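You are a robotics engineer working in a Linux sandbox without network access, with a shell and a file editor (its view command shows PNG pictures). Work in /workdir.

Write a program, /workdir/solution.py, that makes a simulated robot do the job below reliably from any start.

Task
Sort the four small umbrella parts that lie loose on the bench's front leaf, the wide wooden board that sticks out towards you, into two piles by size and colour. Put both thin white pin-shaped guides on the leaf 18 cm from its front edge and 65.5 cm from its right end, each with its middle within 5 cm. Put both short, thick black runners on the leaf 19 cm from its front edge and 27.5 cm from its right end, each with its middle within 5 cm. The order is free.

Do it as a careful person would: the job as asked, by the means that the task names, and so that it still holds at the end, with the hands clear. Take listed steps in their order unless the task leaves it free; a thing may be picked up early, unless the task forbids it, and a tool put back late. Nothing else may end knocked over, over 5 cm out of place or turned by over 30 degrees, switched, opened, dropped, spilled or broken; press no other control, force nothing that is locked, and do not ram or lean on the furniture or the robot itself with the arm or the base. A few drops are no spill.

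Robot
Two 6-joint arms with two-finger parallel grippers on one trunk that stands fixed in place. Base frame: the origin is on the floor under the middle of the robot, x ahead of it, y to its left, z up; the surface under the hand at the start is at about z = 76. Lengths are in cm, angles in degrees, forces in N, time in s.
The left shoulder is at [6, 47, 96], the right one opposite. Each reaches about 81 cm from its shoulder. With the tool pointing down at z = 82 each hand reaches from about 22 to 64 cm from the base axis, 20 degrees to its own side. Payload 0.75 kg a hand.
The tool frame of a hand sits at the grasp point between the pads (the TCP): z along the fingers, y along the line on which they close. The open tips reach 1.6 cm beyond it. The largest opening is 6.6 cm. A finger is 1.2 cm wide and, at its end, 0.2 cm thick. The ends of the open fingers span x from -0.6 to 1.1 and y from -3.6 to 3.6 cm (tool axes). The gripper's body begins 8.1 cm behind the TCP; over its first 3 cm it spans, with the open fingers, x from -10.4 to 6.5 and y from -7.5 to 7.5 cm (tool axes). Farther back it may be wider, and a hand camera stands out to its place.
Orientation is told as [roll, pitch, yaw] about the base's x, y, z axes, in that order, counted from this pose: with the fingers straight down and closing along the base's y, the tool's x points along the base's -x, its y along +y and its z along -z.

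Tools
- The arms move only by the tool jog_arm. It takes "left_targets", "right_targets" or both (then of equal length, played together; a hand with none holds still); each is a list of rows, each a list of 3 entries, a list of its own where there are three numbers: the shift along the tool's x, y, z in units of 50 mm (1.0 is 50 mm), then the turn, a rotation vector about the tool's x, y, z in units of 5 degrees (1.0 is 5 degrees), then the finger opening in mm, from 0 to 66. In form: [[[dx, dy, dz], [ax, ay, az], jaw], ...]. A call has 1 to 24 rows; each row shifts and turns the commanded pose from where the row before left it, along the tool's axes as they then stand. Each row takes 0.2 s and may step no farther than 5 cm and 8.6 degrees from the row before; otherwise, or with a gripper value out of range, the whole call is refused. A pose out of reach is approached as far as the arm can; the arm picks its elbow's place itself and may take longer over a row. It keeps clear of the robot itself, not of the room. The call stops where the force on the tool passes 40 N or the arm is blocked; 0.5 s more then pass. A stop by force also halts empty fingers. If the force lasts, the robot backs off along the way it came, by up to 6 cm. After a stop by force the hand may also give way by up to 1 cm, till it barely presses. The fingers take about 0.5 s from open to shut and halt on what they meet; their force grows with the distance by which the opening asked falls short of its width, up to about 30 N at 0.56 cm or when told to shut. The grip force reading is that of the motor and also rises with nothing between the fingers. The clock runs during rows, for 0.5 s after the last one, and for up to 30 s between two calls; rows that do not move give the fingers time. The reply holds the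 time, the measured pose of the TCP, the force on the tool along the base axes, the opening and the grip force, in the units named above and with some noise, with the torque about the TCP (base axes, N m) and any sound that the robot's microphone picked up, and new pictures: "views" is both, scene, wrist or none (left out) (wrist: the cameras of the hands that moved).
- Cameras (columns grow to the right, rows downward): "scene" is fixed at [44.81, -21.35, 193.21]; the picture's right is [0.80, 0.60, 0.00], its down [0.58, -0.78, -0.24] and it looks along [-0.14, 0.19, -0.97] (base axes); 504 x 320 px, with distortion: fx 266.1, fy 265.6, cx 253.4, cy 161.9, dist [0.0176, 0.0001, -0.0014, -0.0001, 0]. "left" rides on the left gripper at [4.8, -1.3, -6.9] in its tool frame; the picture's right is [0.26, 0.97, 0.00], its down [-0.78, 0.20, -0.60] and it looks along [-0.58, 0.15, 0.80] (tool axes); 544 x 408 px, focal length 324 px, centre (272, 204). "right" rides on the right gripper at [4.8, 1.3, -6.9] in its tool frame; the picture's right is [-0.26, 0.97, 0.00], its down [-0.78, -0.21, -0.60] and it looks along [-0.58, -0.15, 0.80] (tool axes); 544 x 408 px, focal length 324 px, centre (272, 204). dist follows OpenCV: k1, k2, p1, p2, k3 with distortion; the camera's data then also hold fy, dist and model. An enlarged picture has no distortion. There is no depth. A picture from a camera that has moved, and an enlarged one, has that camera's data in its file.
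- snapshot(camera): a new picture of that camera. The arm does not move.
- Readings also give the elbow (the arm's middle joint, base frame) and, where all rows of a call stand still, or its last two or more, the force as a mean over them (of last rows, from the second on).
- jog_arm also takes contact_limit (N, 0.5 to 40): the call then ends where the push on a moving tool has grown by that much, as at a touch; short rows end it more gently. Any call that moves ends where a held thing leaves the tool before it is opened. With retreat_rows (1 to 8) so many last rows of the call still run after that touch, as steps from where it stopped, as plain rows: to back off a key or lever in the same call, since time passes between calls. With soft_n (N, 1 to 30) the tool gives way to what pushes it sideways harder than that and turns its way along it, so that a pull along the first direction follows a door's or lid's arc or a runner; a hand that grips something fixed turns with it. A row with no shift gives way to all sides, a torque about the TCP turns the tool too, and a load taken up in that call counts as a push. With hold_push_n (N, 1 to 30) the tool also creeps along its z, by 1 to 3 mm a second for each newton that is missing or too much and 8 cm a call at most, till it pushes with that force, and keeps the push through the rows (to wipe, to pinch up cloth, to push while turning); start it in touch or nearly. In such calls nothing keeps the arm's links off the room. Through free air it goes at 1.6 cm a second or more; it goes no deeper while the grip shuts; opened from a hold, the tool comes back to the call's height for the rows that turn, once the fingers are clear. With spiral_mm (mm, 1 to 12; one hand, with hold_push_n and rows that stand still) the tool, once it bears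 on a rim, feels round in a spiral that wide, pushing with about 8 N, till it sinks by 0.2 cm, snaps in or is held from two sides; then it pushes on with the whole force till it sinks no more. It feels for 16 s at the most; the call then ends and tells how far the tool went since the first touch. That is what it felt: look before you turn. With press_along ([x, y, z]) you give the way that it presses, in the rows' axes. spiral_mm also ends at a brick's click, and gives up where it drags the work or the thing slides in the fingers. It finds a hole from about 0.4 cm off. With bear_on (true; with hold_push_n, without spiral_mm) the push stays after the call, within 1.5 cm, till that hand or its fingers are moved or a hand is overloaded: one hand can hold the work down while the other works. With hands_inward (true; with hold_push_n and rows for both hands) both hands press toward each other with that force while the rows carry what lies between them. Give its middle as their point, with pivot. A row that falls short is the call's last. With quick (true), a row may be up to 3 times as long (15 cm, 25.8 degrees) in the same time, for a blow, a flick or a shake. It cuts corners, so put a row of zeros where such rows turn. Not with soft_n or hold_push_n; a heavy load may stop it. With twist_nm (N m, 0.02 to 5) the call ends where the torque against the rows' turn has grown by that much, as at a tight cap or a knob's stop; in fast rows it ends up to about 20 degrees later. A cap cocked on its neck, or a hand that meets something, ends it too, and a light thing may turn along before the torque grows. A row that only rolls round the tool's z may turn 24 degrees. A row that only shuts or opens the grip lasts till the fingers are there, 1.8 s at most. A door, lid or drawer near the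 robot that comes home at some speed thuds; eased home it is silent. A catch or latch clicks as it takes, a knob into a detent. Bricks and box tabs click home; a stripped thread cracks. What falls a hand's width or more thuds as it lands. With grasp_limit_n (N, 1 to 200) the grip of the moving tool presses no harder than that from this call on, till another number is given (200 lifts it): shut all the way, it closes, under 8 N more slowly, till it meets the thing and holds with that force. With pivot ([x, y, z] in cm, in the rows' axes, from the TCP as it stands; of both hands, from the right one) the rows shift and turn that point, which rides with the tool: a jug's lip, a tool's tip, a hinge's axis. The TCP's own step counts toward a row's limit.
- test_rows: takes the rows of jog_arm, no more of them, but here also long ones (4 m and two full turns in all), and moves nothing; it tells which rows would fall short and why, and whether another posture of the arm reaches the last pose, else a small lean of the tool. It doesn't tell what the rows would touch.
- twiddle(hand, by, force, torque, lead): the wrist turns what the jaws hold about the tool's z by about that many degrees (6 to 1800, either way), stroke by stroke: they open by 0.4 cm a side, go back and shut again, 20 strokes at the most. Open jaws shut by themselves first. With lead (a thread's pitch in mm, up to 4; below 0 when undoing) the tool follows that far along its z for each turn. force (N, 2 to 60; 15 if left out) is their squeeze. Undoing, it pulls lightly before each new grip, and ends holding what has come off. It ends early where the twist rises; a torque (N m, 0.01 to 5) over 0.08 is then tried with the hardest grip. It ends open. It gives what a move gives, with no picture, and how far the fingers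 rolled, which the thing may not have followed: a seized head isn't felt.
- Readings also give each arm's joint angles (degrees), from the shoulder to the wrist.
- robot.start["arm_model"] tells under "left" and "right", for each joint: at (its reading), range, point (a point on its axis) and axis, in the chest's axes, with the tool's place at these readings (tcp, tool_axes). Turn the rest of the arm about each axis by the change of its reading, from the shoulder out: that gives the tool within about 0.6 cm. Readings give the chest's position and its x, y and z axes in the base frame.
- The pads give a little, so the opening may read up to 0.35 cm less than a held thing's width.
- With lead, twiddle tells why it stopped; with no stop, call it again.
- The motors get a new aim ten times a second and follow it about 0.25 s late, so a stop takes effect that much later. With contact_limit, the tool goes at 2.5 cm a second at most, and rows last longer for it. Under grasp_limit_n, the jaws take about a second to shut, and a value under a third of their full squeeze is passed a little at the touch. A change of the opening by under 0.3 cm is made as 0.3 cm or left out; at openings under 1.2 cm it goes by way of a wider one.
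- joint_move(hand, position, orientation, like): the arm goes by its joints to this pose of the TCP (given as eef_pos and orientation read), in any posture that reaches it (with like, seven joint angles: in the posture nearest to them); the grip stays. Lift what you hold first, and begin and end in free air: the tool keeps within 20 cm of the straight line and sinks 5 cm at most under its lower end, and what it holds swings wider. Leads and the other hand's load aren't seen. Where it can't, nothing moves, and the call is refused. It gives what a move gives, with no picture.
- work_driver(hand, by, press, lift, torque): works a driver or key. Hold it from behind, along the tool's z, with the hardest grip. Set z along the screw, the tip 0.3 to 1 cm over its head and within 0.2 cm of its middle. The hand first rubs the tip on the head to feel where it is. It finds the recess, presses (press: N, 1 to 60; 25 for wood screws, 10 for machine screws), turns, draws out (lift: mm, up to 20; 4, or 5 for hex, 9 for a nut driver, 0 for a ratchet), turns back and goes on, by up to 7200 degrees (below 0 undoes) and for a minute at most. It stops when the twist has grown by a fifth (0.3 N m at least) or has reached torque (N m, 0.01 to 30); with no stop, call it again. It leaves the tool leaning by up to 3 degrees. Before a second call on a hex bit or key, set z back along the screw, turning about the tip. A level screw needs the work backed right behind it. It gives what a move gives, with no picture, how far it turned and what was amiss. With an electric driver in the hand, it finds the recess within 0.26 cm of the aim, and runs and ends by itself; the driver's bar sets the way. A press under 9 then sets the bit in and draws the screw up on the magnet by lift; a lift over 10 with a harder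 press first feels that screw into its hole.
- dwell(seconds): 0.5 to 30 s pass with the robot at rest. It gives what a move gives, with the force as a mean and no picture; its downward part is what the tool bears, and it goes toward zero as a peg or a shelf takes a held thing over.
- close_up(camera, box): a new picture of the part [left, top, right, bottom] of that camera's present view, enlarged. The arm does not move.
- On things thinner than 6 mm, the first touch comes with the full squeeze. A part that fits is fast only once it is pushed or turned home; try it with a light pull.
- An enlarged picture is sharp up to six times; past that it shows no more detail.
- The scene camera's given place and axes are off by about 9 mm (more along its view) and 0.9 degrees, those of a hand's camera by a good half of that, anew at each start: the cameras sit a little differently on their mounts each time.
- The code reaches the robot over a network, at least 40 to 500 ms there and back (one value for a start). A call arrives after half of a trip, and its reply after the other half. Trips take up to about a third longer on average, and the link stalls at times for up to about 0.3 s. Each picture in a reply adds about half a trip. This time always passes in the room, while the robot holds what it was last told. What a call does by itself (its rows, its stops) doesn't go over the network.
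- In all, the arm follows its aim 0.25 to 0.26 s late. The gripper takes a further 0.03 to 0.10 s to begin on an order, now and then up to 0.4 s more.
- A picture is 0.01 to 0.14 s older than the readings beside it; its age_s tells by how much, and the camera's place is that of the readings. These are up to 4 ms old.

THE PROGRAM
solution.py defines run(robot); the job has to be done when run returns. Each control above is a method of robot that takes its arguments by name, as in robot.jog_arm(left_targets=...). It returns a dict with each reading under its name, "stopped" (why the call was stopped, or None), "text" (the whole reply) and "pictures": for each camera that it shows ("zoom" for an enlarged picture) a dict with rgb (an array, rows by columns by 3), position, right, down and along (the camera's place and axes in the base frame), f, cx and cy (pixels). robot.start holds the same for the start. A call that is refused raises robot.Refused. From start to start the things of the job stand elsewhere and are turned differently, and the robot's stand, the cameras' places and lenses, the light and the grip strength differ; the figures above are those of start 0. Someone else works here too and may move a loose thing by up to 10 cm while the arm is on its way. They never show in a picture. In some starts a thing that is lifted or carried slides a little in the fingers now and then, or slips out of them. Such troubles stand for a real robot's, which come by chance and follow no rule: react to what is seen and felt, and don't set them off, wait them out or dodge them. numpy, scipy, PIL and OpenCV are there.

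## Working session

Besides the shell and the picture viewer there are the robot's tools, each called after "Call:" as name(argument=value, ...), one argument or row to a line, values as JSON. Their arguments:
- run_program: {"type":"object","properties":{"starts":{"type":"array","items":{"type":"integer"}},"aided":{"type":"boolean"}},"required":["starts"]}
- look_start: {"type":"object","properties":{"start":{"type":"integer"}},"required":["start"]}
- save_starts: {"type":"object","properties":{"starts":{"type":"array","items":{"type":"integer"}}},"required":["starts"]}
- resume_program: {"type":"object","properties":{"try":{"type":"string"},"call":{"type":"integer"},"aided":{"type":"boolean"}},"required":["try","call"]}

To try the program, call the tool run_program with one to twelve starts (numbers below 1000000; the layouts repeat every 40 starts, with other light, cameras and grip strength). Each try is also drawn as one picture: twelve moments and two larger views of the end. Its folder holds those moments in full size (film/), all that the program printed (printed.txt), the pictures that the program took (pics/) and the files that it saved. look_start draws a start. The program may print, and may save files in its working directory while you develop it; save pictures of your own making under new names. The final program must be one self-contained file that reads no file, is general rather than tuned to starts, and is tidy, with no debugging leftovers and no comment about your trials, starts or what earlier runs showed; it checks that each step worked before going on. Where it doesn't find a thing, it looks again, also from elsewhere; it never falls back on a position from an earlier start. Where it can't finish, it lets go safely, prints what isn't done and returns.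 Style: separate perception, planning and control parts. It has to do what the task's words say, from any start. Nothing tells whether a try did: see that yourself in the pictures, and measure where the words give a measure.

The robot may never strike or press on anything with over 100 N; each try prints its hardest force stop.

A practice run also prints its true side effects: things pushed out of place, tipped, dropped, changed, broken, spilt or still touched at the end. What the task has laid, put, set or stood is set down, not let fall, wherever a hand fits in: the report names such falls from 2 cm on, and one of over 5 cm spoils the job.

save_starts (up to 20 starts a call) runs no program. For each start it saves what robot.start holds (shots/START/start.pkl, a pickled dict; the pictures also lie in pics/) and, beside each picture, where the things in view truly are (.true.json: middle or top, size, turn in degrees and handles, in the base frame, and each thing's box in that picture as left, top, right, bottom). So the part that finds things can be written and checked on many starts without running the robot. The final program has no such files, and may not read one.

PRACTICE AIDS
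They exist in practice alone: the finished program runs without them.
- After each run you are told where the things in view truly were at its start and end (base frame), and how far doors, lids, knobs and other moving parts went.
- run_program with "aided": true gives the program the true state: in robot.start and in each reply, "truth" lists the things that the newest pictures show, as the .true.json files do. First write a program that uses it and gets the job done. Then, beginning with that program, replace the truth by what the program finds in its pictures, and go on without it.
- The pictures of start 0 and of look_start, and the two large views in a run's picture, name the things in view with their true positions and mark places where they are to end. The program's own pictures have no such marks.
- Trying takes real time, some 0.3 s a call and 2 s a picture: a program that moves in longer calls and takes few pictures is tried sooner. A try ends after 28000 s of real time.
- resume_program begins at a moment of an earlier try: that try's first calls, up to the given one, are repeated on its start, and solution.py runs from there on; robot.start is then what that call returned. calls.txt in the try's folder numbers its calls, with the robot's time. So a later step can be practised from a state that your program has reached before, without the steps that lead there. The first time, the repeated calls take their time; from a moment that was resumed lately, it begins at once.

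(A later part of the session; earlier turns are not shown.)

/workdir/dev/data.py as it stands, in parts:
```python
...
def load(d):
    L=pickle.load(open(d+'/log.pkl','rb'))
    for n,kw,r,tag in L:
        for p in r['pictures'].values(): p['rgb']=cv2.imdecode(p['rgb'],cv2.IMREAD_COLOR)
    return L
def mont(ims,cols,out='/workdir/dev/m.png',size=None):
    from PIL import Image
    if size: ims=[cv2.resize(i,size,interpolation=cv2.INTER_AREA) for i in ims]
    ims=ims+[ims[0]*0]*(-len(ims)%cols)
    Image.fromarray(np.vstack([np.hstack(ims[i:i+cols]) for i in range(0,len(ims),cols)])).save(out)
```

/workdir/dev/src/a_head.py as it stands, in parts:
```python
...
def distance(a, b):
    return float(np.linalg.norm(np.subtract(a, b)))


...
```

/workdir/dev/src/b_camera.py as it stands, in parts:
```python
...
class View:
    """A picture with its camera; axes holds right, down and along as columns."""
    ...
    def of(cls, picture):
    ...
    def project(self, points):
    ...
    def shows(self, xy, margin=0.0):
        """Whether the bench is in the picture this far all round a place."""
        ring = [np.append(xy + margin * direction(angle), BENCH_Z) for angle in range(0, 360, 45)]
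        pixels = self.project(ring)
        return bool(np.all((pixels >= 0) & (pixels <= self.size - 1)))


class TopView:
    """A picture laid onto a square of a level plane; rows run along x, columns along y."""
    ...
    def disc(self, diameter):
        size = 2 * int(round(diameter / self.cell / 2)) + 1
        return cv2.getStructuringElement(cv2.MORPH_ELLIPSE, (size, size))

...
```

```bash
cd /workdir/dev && cat aided_job.py logwrap.py data.py fing2.py show.py; ls ../runs ../runs/007_start7 ../runs/007_start7/pics | head -80
```

```text
def run(robot):
    arms={s:Arm(robot,s) for s in('left','right')}; scene=SceneCamera(robot)
    def park(a): a.move(Pose(np.array([27.,56*np.sign(a.shoulder[1]),98]),TOOL_DOWN),jaw=WIDE_OPEN)
    for a in arms.values(): park(a)
    leaf=find_leaf(scene.look())
    for n in range(8):
        T=robot.snapshot(camera='scene')['truth']
        top=[t for t in T if 'leaf' in t['name']][0]['top']
        off=np.array([top[0]-14,top[1]-62.5])-leaf.corner
        true=Leaf(leaf.corner+off,np.eye(2),leaf.clutter+off)
        parts=[Part(GUIDE if 'guide' in t['name'] else RUNNER,np.array(t['centre'][:2]),None if t['centre'][2]>77.4 else t['yaw']) for t in T if 'guide' in t['name'] or 'runner' in t['name']]
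        views=[]
        for p in parts:
            if not any(v.shows(p.xy-off,4) for v in views): views.append(scene.close_up(p.xy-off))
        todo=[p for p in parts if distance(p.xy,true.pile(p.kind))>PILE_RADIUS[p.kind]]
        if not todo: print('done',[round(distance(p.xy,true.pile(p.kind)),1) for p in parts]); return
        part=min(todo,key=lambda p:(p.kind==GUIDE,distance(p.xy,true.pile(p.kind))))
        arm=arms[PILE_HAND[part.kind]]; obs=Obstacles([p for p in parts if p is not part],true.clutter)
        g=plan_grasp(arm.shoulder,part,obs)
        if g is None: print('no grasp',part); return
        try:
            arm.move(g.far_look(),picture=True)
            arm.move(g.near_look(),STEADY,picture=True)
            T=robot.log[-1][2]['truth']
            if min(distance(t['centre'][:2],part.xy) for t in T if part.kind in t['name'])>0.5: raise Setback('moved')
            first=sum(p.kind==part.kind for p in todo)>1
            rel=plan_release(arm.shoulder,g,true.pile(part.kind),obs,2.7,PILE_SPREAD[part.kind]*first); h=plan_carry_height(g,rel,obs)
            arm.move_exactly(g.entry(),jaw=g.opening)
            z=arm.lower(g.pose(),not part.stands); e=(arm.pose.position-g.pose().position)[:2]
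            robot.snapshot(camera=arm.side)
            arm.set_jaw(0); w=arm.opening
            if not g.widths[0]<w<g.widths[1]: raise Setback('missed')
            arm.move(arm.pose.raised(h),STEADY)
            arm.move_exactly(rel.pose().raised(h+z))
            z2=arm.lower(rel.pose().raised(z),True); w2=arm.opening
            arm.ease(); arm.set_jaw(rel.opening)
            arm.move(rel.entry(),SLOW)
            print(part.kind,'rpy %d %d %d cost %.0f h %.1f'%(g.roll,g.pitch,g.yaw,g.cost,h),'e',e.round(2),'z %.2f %.2f w %.2f %.2f'%(z,z2,w,w2))
        except Setback as s:
            print('setback',s,robot.log[-1][3]); arm.set_jaw(g.opening)
        arm.move(Pose(np.append(arm.pose.position[:2]+2*direction(heading_of(arm.shoulder-arm.pose.position)),88),arm.pose.axes),STEADY); park(arm)


# ---- development only: record every call ----
import pickle as _pk, time as _time
class _Log:
    def __init__(s, robot):
        s._r=robot; s.start=robot.start; s.Refused=robot.Refused; s.log=[]; s._add('start',{},robot.start); s.tag=''
    def _add(s,name,kw,r):
        r=dict(r); r['pictures']={k:{**p,'rgb':cv2.imencode('.png',np.ascontiguousarray(p['rgb']))[1]} for k,p in (r.get('pictures') or {}).items()}
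        import traceback
        s.log.append((name,kw,r,'/'.join(f.name for f in traceback.extract_stack()[:-2] if 'solution' in f.filename and f.name not in('run','<module>'))))
    def __getattr__(s,name):
        def f(**kw):
            r=getattr(s._r,name)(**kw); s._add(name,kw,r); return r
        return f
_run=run
def run(robot):
    L=_Log(robot)
    try: _run(L)
    finally: _pk.dump(L.log,open('log.pkl','wb'))
import pickle,glob,cv2,numpy as np
def load(d):
    L=pickle.load(open(d+'/log.pkl','rb'))
    for n,kw,r,tag in L:
        for p in r['pictures'].values(): p['rgb']=cv2.imdecode(p['rgb'],cv2.IMREAD_COLOR)
    return L
def mont(ims,cols,out='/workdir/dev/m.png',size=None):
    from PIL import Image
    if size: ims=[cv2.resize(i,size,interpolation=cv2.INTER_AREA) for i in ims]
    ims=ims+[ims[0]*0]*(-len(ims)%cols)
    Image.fromarray(np.vstack([np.hstack(ims[i:i+cols]) for i in range(0,len(ims),cols)])).save(out)
import pickle,numpy as np,cv2
from scipy.optimize import least_squares
from scipy import ndimage as ndi
from PIL import Image
np.set_printoptions(precision=3,suppress=True,linewidth=150)
items=pickle.load(open('fing.pkl','rb'))
for side in('left','right'):
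    c=np.array([i['c'] for i in items if i['side']==side]); print(side,c.mean(0),c.std(0),np.array([i['C'] for i in items if i['side']==side]).std(0).max())
keys=sorted({i['key'] for i in items})
def edges(g,o):
    xa,xb,t0,dxb,dyb,dxf,dyf=g; E=[]
    for s in(-1,1):
        A=np.array([xa,s*(o/2+t0),1.6]);B=np.array([xb,s*o/2,1.6]);A2=np.array([xa,s*o/2,1.6])
        E+=[(A+3.0*np.array([dxb,s*dyb,-1]),A,s),(A2,B,s),(B,B+2.5*np.array([dxf,s*dyf,-1]),s)]
    return E
def pr(it,d,P):
    q=(P-it['c']-d)@it['C']; return 323.8*q[...,:2]/q[...,2:]+[271.5,203.5]
T=np.linspace(.12,.88,8)[:,None]
def pts(it,g,d):
    U=[];N=[]
    for a,b,s in edges(g,it['o']):
        u=pr(it,d,a+(b-a)*T); t=u[-1]-u[0]; t/=np.linalg.norm(t); U.append(u); N.append(np.tile(-s*np.array([t[1],-t[0]]),(len(T),1)))
    return np.vstack(U),np.vstack(N)
g=np.array([.5,-.5,.15,.2,.3,-.2,0]); D={}
for it in items:
    it['L']=np.log(cv2.GaussianBlur(it['rgb'][...,0].astype('f4'),(0,0),1)+40)
    if it['key'] in D: continue
    best=-9
    for dx in np.arange(-1,1.01,.1):
      for dy in np.arange(-1,1.01,.1):
        U,N=pts(it,g,np.array([dx,dy,0])); f=lambda U: ndi.map_coordinates(it['L'],U.T[::-1],order=1,mode='nearest')
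        sc=np.mean(f(U+7*N)-f(U-7*N))
        if sc>best: best=sc;D[it['key']]=np.array([dx,dy,0])
for R in (12,8,4,3):
    for it in items:
        U,N=pts(it,g,D[it['key']]); ts=np.arange(-R,R+.01,.25)
        P=U[:,None]+ts[None,:,None]*N[:,None]; v=ndi.map_coordinates(it['L'],[P[...,1],P[...,0]],order=1,mode='nearest')
        gr=v[:,4:]-v[:,:-4]; it['obs']=U+ts[2:-2][gr.argmax(1)][:,None]*N; it['w']=gr.max(1)>0.06
    def res(x):
        out=[]
        for it in items:
            k=keys.index(it['key']); U,N=pts(it,x[:7],x[7+3*k:10+3*k]); out.append(((U-it['obs'])*N).sum(1)*it['w'])
        return np.concatenate(out+[x[7:]/0.3,x[7:].reshape(-1,3).mean(0)*30,[x[6]*100]])
    x=least_squares(res,np.r_[g,np.concatenate([D[k] for k in keys])],loss='soft_l1',max_nfev=12).x
    g=x[:7]; D={k:x[7+3*i:10+3*i] for i,k in enumerate(keys)}; r=res(x); print(g,np.median(np.abs(r[r!=0])))
for side in('left','right'):
    d=np.array([D[k] for k in keys if k[1]==side]); print(side,d.mean(0),d.std(0),np.abs(d).max(0))
ims=[]
for it in items[4:8]+items[-8:]:
    im=it['rgb'].copy(); U,N=pts(it,g,D[it['key']])
    for u in U: cv2.circle(im,tuple(np.round(u).astype(int)),1,(0,255,0),-1)
    ims.append(im[60:300,60:460])
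Image.fromarray(np.vstack([np.hstack(ims[i:i+4]) for i in range(0,12,4)])).save('m.png')
import pickle,sys,numpy as np
L=pickle.load(open(sys.argv[1]+'/log.pkl','rb')); a,b=int(sys.argv[2]),int(sys.argv[3])
for i,(n,kw,r,tag) in list(enumerate(L))[a:b]:
    if n!='jog_arm': print(i,n,tag[-40:]); continue
    s='left' if 'left_targets' in kw else 'right'
    print(i,'%.1f'%r['time_s'],tag.replace('/_play','')[-34:],s[0],len(kw[s+'_targets']),r[s+'_eef_pos'],'F',r[s+'_force'],'elb',r[s+'_joint angles'][3],'o',r[s+'_opening'],r['stopped'] or '',{k:v for k,v in r.items() if 'sound' in k or 'heard' in k} or '')
../runs:
002_start1
003_start0
004_start0
004_start1
004_start2
005_start3
005_start8
006_start10
006_start15
006_start4
007_start1
007_start12
007_start13
007_start17
007_start18
007_start2
007_start3
007_start5
007_start6
007_start7
007_start8
007_start9

../runs/007_start7:
calls.txt
film
film.png
log.pkl
pics
printed.txt
solution.py

../runs/007_start7/pics:
000_left.json
000_left.png
000_right.json
000_right.png
000_scene.json
000_scene.png
004_scene.json
004_scene.png
005_scene.json
005_scene.png
006_zoom.json
006_zoom.png
007_zoom.json
007_zoom.png
008_right.json
008_right.png
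010_right.json
010_right.png
014_right.json
014_right.png
028_scene.json
028_scene.png
029_zoom.json
029_zoom.png
030_zoom.json
030_zoom.png
031_right.json
031_right.png
033_right.json
033_right.png
037_right.json
037_right.png
051_scene.json
051_scene.png
052_zoom.json
052_zoom.png
053_zoom.json
053_zoom.png
056_left.json
056_left.png
057_left.json
057_left.png
062_left.json
062_left.png
077_scene.json
077_scene.png
```

```bash
cd /workdir/dev && cat > peek.py <<'E'
from data import *
L=load('../runs/007_start7')
for i,(n,kw,r,tag) in enumerate(L):
    if r['pictures']: print(i,n,tag[-30:],list(r['pictures']),[ (p['rgb'].shape) for p in r['pictures'].values()], len(r.get('truth',[])))
print(L[8][2]['truth'])
print({k:v for k,v in L[8][2]['pictures']['right'].items() if k!='rgb'})
print({k:v for k,v in L[6][2]['pictures']['zoom'].items() if k!='rgb'})
print([k for k in L[8][2]])
ims=[L[i][2]['pictures'][k]['rgb'] for i,k in [(6,'zoom'),(7,'zoom'),(8,'right'),(10,'right'),(56,'left'),(57,'left')]]
mont(ims,2,size=(680,480))
E
python peek.py; nproc; free -g
```

```text
0 start  ['scene', 'right', 'left'] [(320, 504, 3), (408, 544, 3), (408, 544, 3)] 16
3 snapshot look ['scene'] [(320, 504, 3)] 10
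4 snapshot  ['scene'] [(320, 504, 3)] 10
5 close_up close_up ['zoom'] [(319, 504, 3)] 10
6 close_up close_up ['zoom'] [(319, 504, 3)] 10
7 jog_arm move/_play ['right'] [(408, 544, 3)] 16
8 jog_arm move/_play ['right'] [(408, 544, 3)] 16
11 snapshot  ['right'] [(408, 544, 3)] 16
22 snapshot  ['scene'] [(320, 504, 3)] 8
23 close_up close_up ['zoom'] [(319, 504, 3)] 8
24 close_up close_up ['zoom'] [(319, 504, 3)] 8
25 jog_arm move/_play ['right'] [(408, 544, 3)] 16
26 jog_arm move/_play ['right'] [(408, 544, 3)] 16
29 snapshot  ['right'] [(408, 544, 3)] 16
40 snapshot  ['scene'] [(320, 504, 3)] 8
41 close_up close_up ['zoom'] [(319, 504, 3)] 8
42 close_up close_up ['zoom'] [(319, 504, 3)] 8
44 jog_arm move/_play ['left'] [(408, 544, 3)] 16
45 jog_arm move/_play ['left'] [(408, 544, 3)] 16
49 snapshot  ['left'] [(408, 544, 3)] 16
60 snapshot  ['scene'] [(320, 504, 3)] 8
61 close_up close_up ['zoom'] [(319, 504, 3)] 8
62 close_up close_up ['zoom'] [(319, 504, 3)] 8
63 close_up close_up ['zoom'] [(319, 504, 3)] 8
65 jog_arm move/_play ['left'] [(408, 544, 3)] 16
66 jog_arm move/_play ['left'] [(408, 544, 3)] 16
70 snapshot  ['left'] [(408, 544, 3)] 16
76 snapshot  ['scene'] [(320, 504, 3)] 8
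77 close_up close_up ['zoom'] [(319, 504, 3)] 8
78 close_up close_up ['zoom'] [(319, 504, 3)] 7
79 close_up close_up ['zoom'] [(319, 504, 3)] 8
81 jog_arm move/_play ['left'] [(408, 544, 3)] 16
82 jog_arm move/_play ['left'] [(408, 544, 3)] 16
86 snapshot  ['left'] [(408, 544, 3)] 16
99 snapshot  ['scene'] [(320, 504, 3)] 8
100 close_up close_up ['zoom'] [(319, 504, 3)] 8
101 close_up close_up ['zoom'] [(319, 504, 3)] 7
[{'name': 'white spring guide', 'centre': [46.8, 2.8, 76.4], 'size': [5.6, 0.8, 0.8], 'yaw': 62.0, 'tilt': 0, 'foot_top_z': [76.0, 76.8]}, {'name': 'bench front leaf', 'top': [40.0, 13.0, 76.0], 'size': [116.0, 25.0], 'yaw': -90.0}, {'name': 'black runner', 'centre': [49.2, -4.9, 77.6], 'size': [2.1, 2.0, 3.2], 'yaw': -5.0, 'tilt': 0, 'foot_top_z': [76.0, 79.2]}, {'name': 'white spring guide', 'centre': [42.3, 5.1, 76.4], 'size': [5.6, 0.8, 0.8], 'yaw': 67.0, 'tilt': 0, 'foot_top_z': [76.0, 76.8]}, {'name': 'black runner', 'centre': [41.6, -7.7, 77.6], 'size': [2.1, 2.0, 3.2], 'yaw': 71.0, 'tilt': 0, 'foot_top_z': [76.0, 79.2]}, {'name': 'umbrella shaft', 'centre': [58.9, -11.5, 76.7], 'size': [56.0, 1.8, 1.8], 'yaw': -80.0, 'tilt': 23, 'foot_top_z': [75.3, 78.1]}, {'name': 'umbrella shaft', 'centre': [61.1, -15.0, 77.8], 'size': [56.0, 1.8, 1.8], 'yaw': -78.0, 'tilt': 123, 'foot_top_z': [76.2, 79.3]}, {'name': 'umbrella shaft', 'centre': [61.4, -15.0, 76.7], 'size': [56.0, 1.8, 1.8], 'yaw': -81.0, 'tilt': 123, 'foot_top_z': [75.2, 78.2]}, {'name': 'umbrella shaft', 'centre': [62.9, -16.2, 77.9], 'size': [56.0, 1.8, 1.8], 'yaw': -80.0, 'tilt': 78, 'foot_top_z': [76.3, 79.4]}, {'name': 'umbrella shaft', 'centre': [64.3, -15.8, 77.5], 'size': [56.0, 1.8, 1.8], 'yaw': -80.0, 'tilt': 37, 'foot_top_z': [75.2, 79.8]}, {'name': 'umbrella shaft', 'centre': [64.7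, -15.0, 78.7], 'size': [56.0, 1.8, 1.8], 'yaw': -81.0, 'tilt': 9, 'foot_top_z': [76.3, 81.2]}, {'name': 'umbrella shaft', 'centre': [63.8, -18.7, 76.7], 'size': [56.0, 1.8, 1.8], 'yaw': -80.0, 'tilt': 48, 'foot_top_z': [75.2, 78.2]}, {'name': 'umbrella shaft', 'centre': [66.7, -15.2, 79.1], 'size': [56.0, 1.8, 1.8], 'yaw': -80.0, 'tilt': 5, 'foot_top_z': [77.4, 80.7]}, {'name': 'umbrella shaft', 'centre': [66.4, -20.1, 77.9], 'size': [56.0, 1.8, 1.8], 'yaw': -81.0, 'tilt': 92, 'foot_top_z': [76.3, 79.4]}, {'name': 'umbrella shaft', 'centre': [67.2, -16.7, 77.8], 'size': [56.0, 1.8, 1.8], 'yaw': -81.0, 'tilt': 111, 'foot_top_z': [76.3, 79.3]}, {'name': 'umbrella shaft', 'centre': [67.5, -20.2, 76.7], 'size': [56.0, 1.8, 1.8], 'yaw': -80.0, 'tilt': 23, 'foot_top_z': [75.3, 78.1]}]
{'position': array([37.03, -8.53, 89.1 ]), 'right': array([-0.2263,  0.974 ,  0.0038]), 'down': array([0.7829, 0.1795, 0.5956]), 'along': array([ 0.5795,  0.1378, -0.8033]), 'f': 323.8, 'cx': 272.0, 'cy': 204.0, 'age_s': 0.133}
{'position': array([ 32.85, -18.35, 194.29]), 'right': array([ 0.9911, -0.1329,  0.    ]), 'down': array([-0.1297, -0.9675, -0.2169]), 'along': array([ 0.0288,  0.2149, -0.9762]), 'f': 1488.6, 'cx': 177.2, 'cy': -11.3, 'age_s': 0.115}
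['stopped', 'text', 'time_s', 'left_eef_pos', 'left_orientation', 'left_force', 'left_mean force', 'left_moment', 'left_opening', 'left_finger_force', 'left_joint angles', 'left_elbow', 'right_eef_pos', 'right_orientation', 'right_force', 'right_mean force', 'right_moment', 'right_opening', 'right_finger_force', 'right_joint angles', 'right_elbow', "right joints allow a turn about the tool's z of", 'chest position', 'chest axes', 'truth', 'pictures']
2
               total        used        free      shared  buff/cache   available
Mem:               3           0           3           0           0           3
Swap:              0           0           0Traceback (most recent call last):
  File "/workdir/dev/peek.py", line 9, in <module>
    ims=[L[i][2]['pictures'][k]['rgb'] for i,k in [(6,'zoom'),(7,'zoom'),(8,'right'),(10,'right'),(56,'left'),(57,'left')]]
         ~~~~~~~~~~~~~~~~~~~^^^
KeyError: 'zoom'
```

View /workdir/dev/m.png

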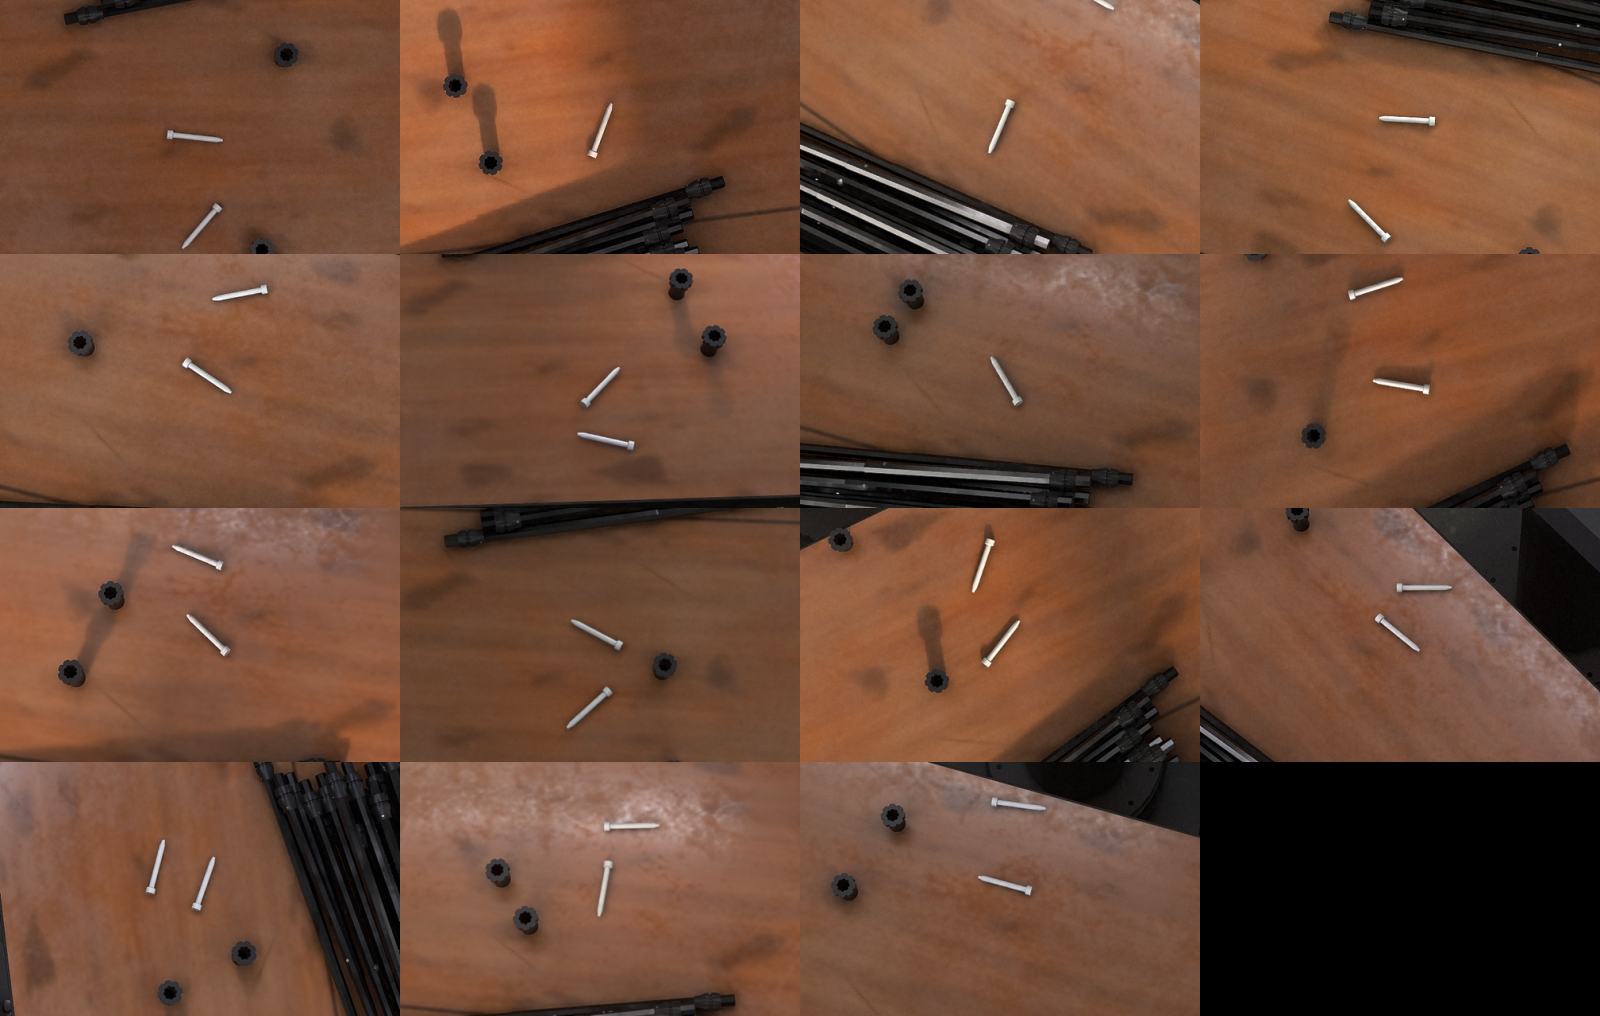

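```bash
cd /workdir/dev && cat > mkds.py <<'E'
import pickle,glob,sys,numpy as np
out=[]
for d in sorted(glob.glob('../runs/00[67]_start*')):
    L=pickle.load(open(d+'/log.pkl','rb'))
    last=None
    for i,(n,kw,r,tag) in enumerate(L):
        for k,p in r['pictures'].items():
            e=dict(run=d[8:],i=i,call=n,cam=k,pic=p,truth=r.get('truth'),tag=tag)
            if k in('left','right'):
                e.update(pos=r[k+'_eef_pos'],rpy=r[k+'_orientation'],opening=r[k+'_opening'],joints=r[k+'_joint angles'])
                if n=='jog_arm':
                    e['look']='near' if last=='far' else 'far'; last=e['look']
                else: e['look']=n; last=None
            out.append(e)
pickle.dump(out,open('ds.pkl','wb')); print(len(out))
E
python mkds.py; cat > peek.py <<'E'
from data import *
D=pickle.load(open('ds.pkl','rb'))
H=[e for e in D if e.get('look') in('far','near')]
ims=[]
for j in range(0,len(H),14):
    for e in H[j:j+2]: ims.append(cv2.imdecode(e['pic']['rgb'],1))
mont(ims[:16],4,size=(400,300))
E
python peek.py
```

```text
Traceback (most recent call last):
  File "/workdir/dev/mkds.py", line 10, in <module>
    e.update(pos=r[k+'_eef_pos'],rpy=r[k+'_orientation'],opening=r[k+'_opening'],joints=r[k+'_joint angles'])
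                 ~^^^^^^^^^^^^^^
KeyError: 'right_eef_pos'
Traceback (most recent call last):
  File "/workdir/dev/peek.py", line 2, in <module>
    D=pickle.load(open('ds.pkl','rb'))
                  ~~~~^^^^^^^^^^^^^^^
FileNotFoundError: [Errno 2] No such file or directory: 'ds.pkl'
```

View /workdir/dev/m.png

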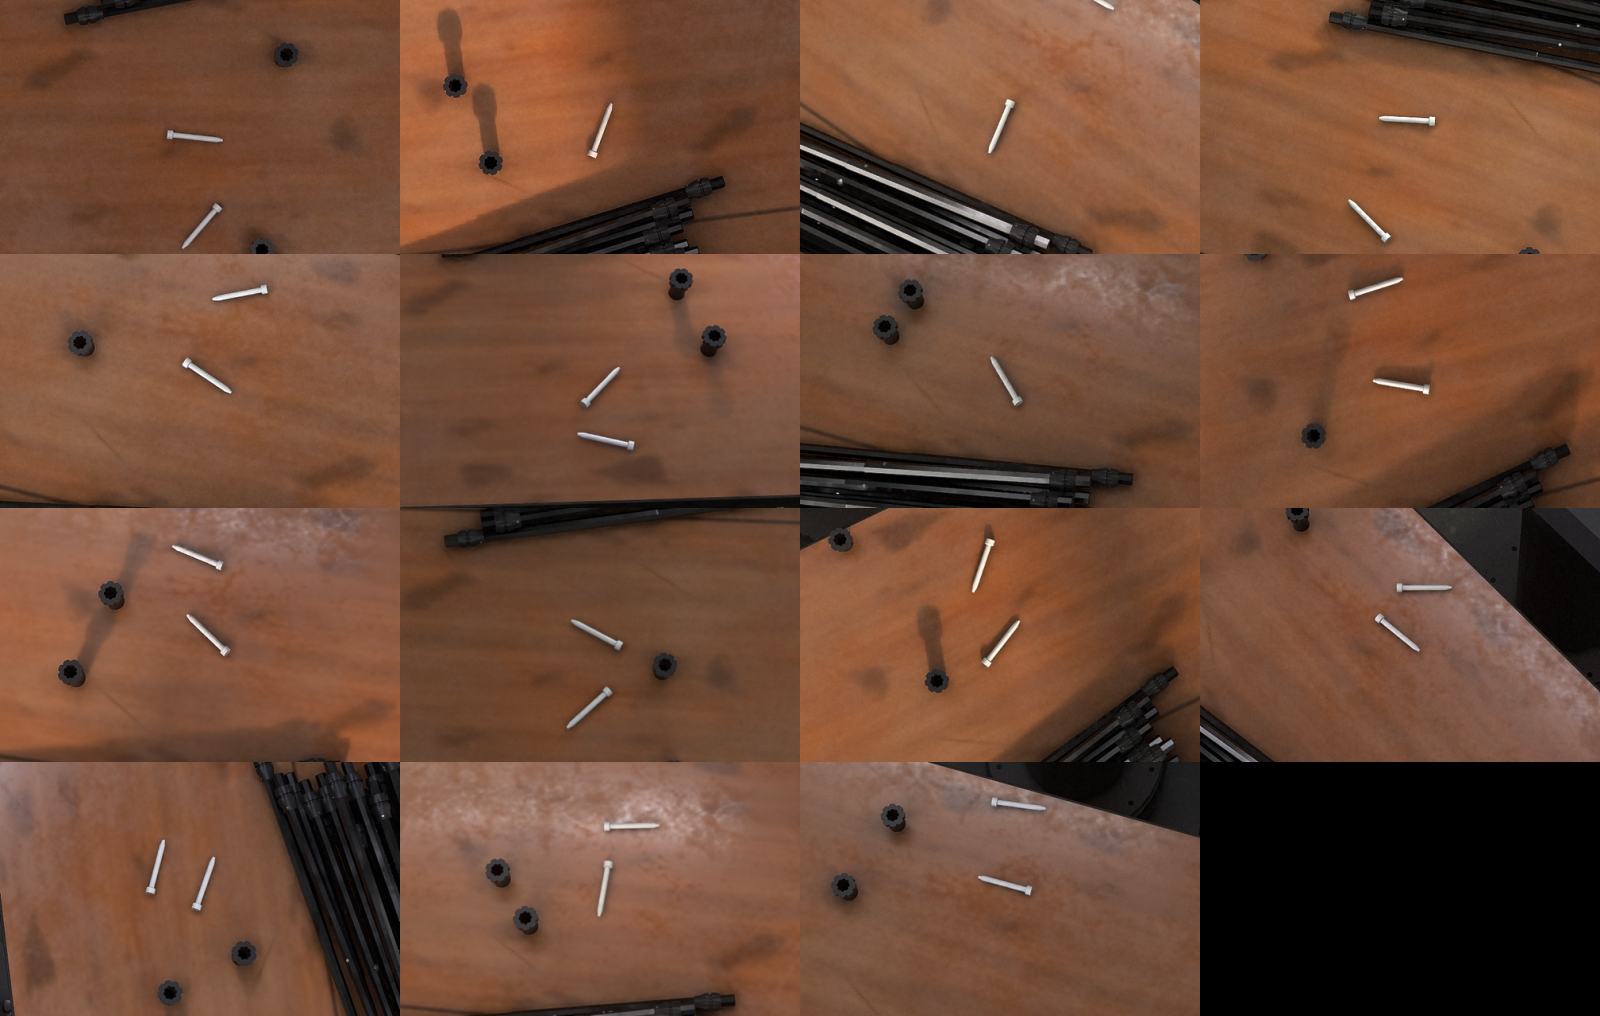

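```bash
cd /workdir/dev && cat > mkds.py <<'E'
import pickle,glob,sys,numpy as np
out=[]
for d in sorted(glob.glob('../runs/00[67]_start*')):
    L=pickle.load(open(d+'/log.pkl','rb'))
    last=None
    for i,(n,kw,r,tag) in enumerate(L):
        if 'left_eef_pos' in r: rd=r
        for k,p in r['pictures'].items():
            e=dict(run=d[8:],i=i,call=n,cam=k,pic=p,truth=r.get('truth'),tag=tag)
            if k in('left','right'):
                e.update(pos=rd[k+'_eef_pos'],rpy=rd[k+'_orientation'],opening=rd[k+'_opening'],joints=rd[k+'_joint angles'])
                if n=='jog_arm':
                    e['look']='near' if last=='far' else 'far'; last=e['look']
                else: e['look']=n; last=None
            out.append(e)
pickle.dump(out,open('ds.pkl','wb')); print(len(out))
E
python mkds.py && python peek.py && echo ok
```

```text
498
ok
```

View /workdir/dev/m.png

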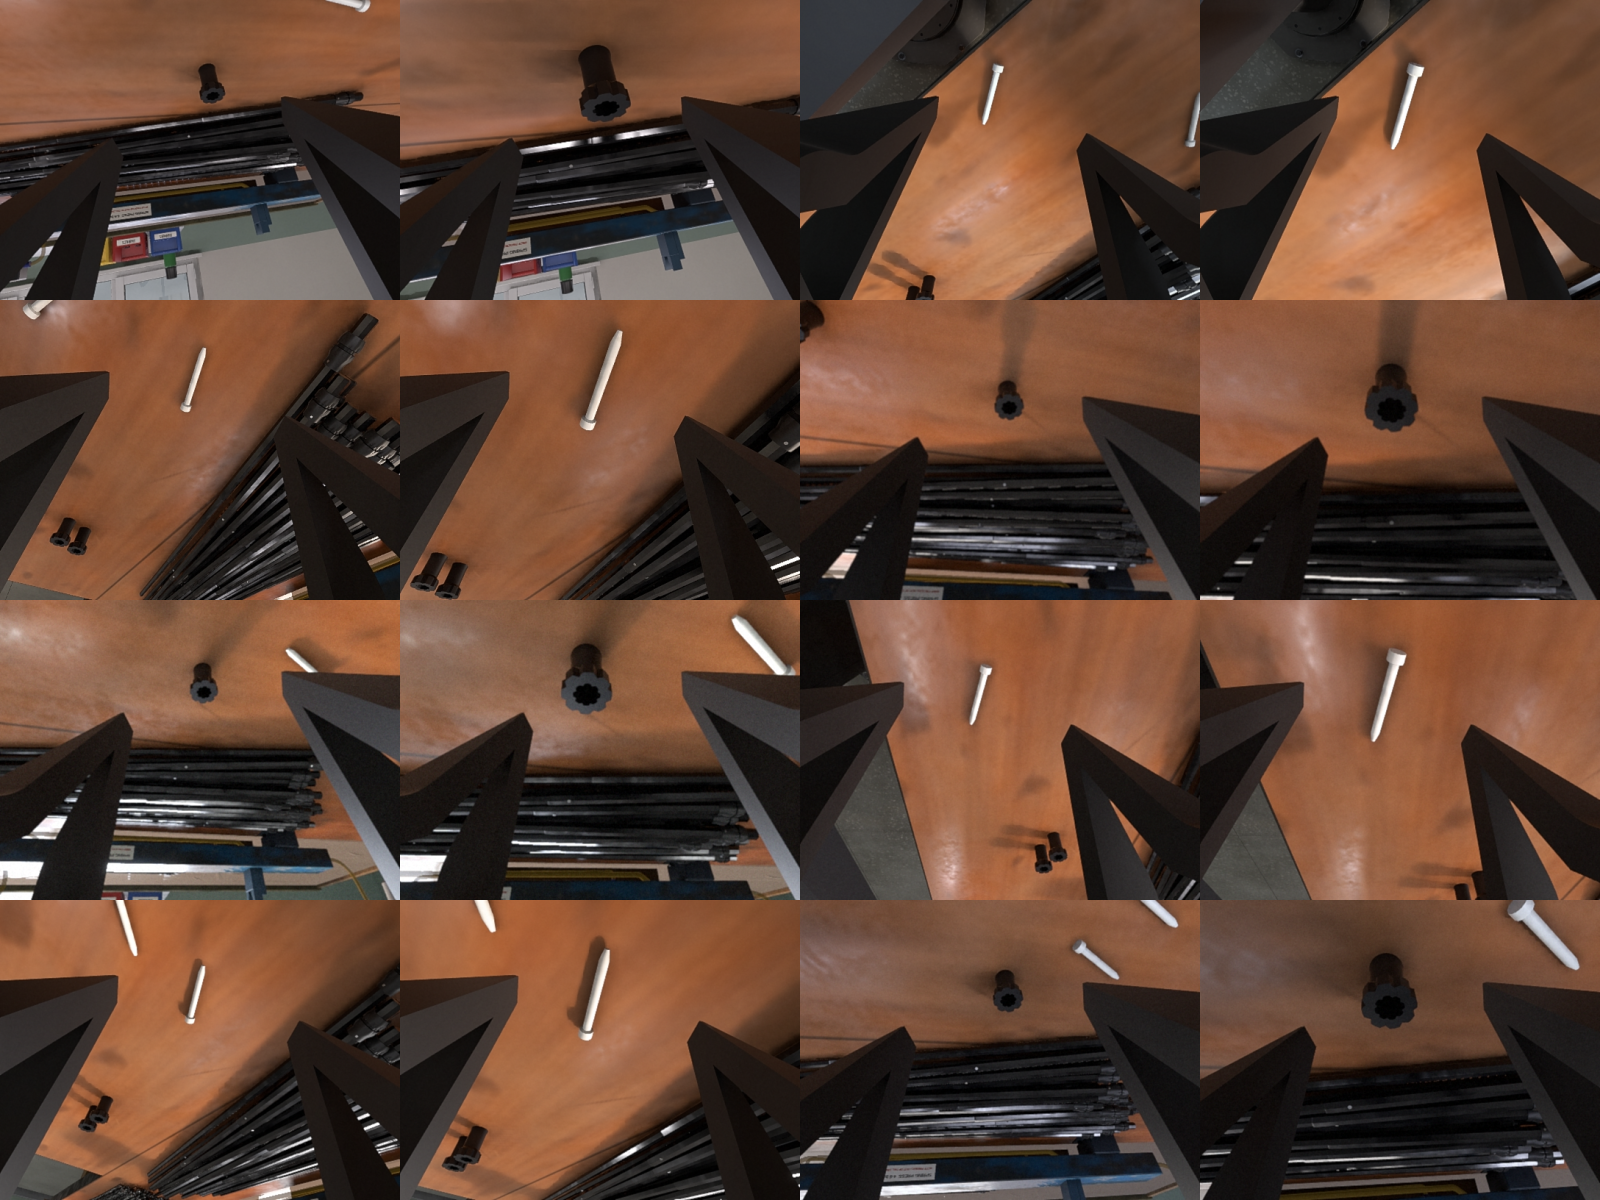

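```bash
cd /workdir/dev && cat > ev0.py <<'E'
exec(open('src/a_head.py').read()+open('src/b_camera.py').read())
from data import *
D=pickle.load(open('ds.pkl','rb'))
rng=np.random.default_rng(1)
def V(e): return View.of({**e['pic'],'rgb':cv2.imdecode(e['pic']['rgb'],1)})
ims=[]
seen=set()
for e in D:
    if e['cam']=='zoom' or (e['cam']=='right' and e['look']=='near'):
        key=(e['run'],e['cam'])
        if key in seen: continue
        v=V(e)
        rs=[np.array(t['centre'][:2]) for t in e['truth'] if 'runner' in t['name']]
        rs=[r for r in rs if v.shows(r,2)]
        if not rs: continue
        seen.add(key)
        r=min(rs,key=lambda r:distance(v.project(np.append(r,77)),v.size/2))
        top=TopView(v,r,7,0.1,1.6)
        w=top.rgb[...,0]-0.6*top.rgb[...,2]+5
        bg=cv2.morphologyEx(cv2.blur(w,(3,3)),cv2.MORPH_CLOSE,top.disc(4.0))
        ratio=w/np.maximum(bg,1)
        c=cv2.applyColorMap(np.clip(np.floor(ratio*10)*25,0,255).astype('u1'),cv2.COLORMAP_TURBO)[...,::-1]
        ims.append(np.hstack([top.rgb.astype('u1'),c]))
leg=cv2.applyColorMap(np.tile((np.arange(282)//28*25).astype('u1'),(141,1)),cv2.COLORMAP_TURBO)[...,::-1]
mont(ims[:29]+[leg],5)
E
python ev0.py && echo ok
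```

```text
ok
```

View /workdir/dev/m.png

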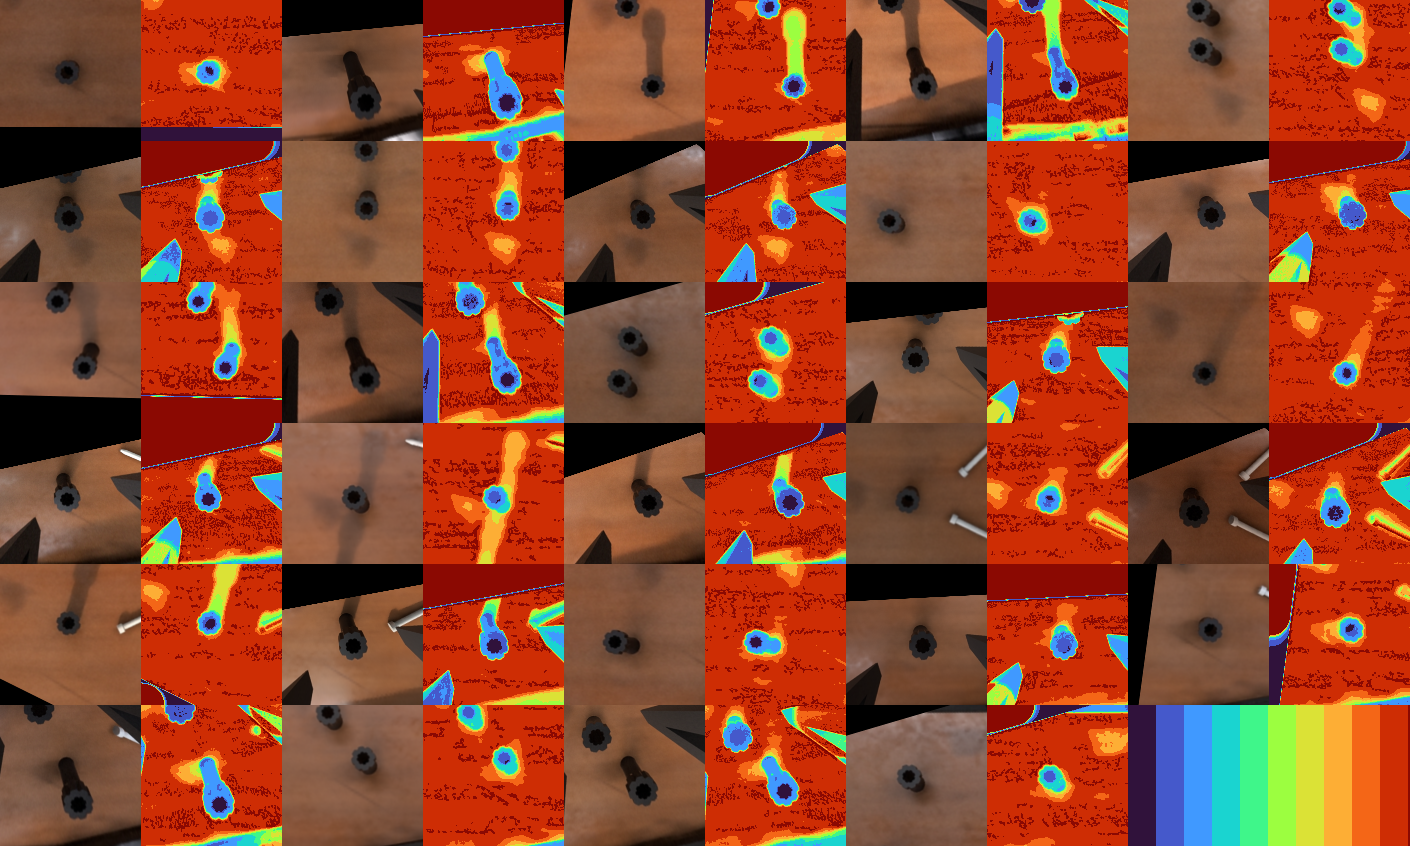

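```bash
cd /workdir/dev && sed -i 's/w=top.rgb\[...,0\]-0.6\*top.rgb\[...,2\]+5/w=top.rgb[...,0]-0.9*top.rgb[...,1]/' ev0.py && python ev0.py && echo ok
```

```text
ok
```

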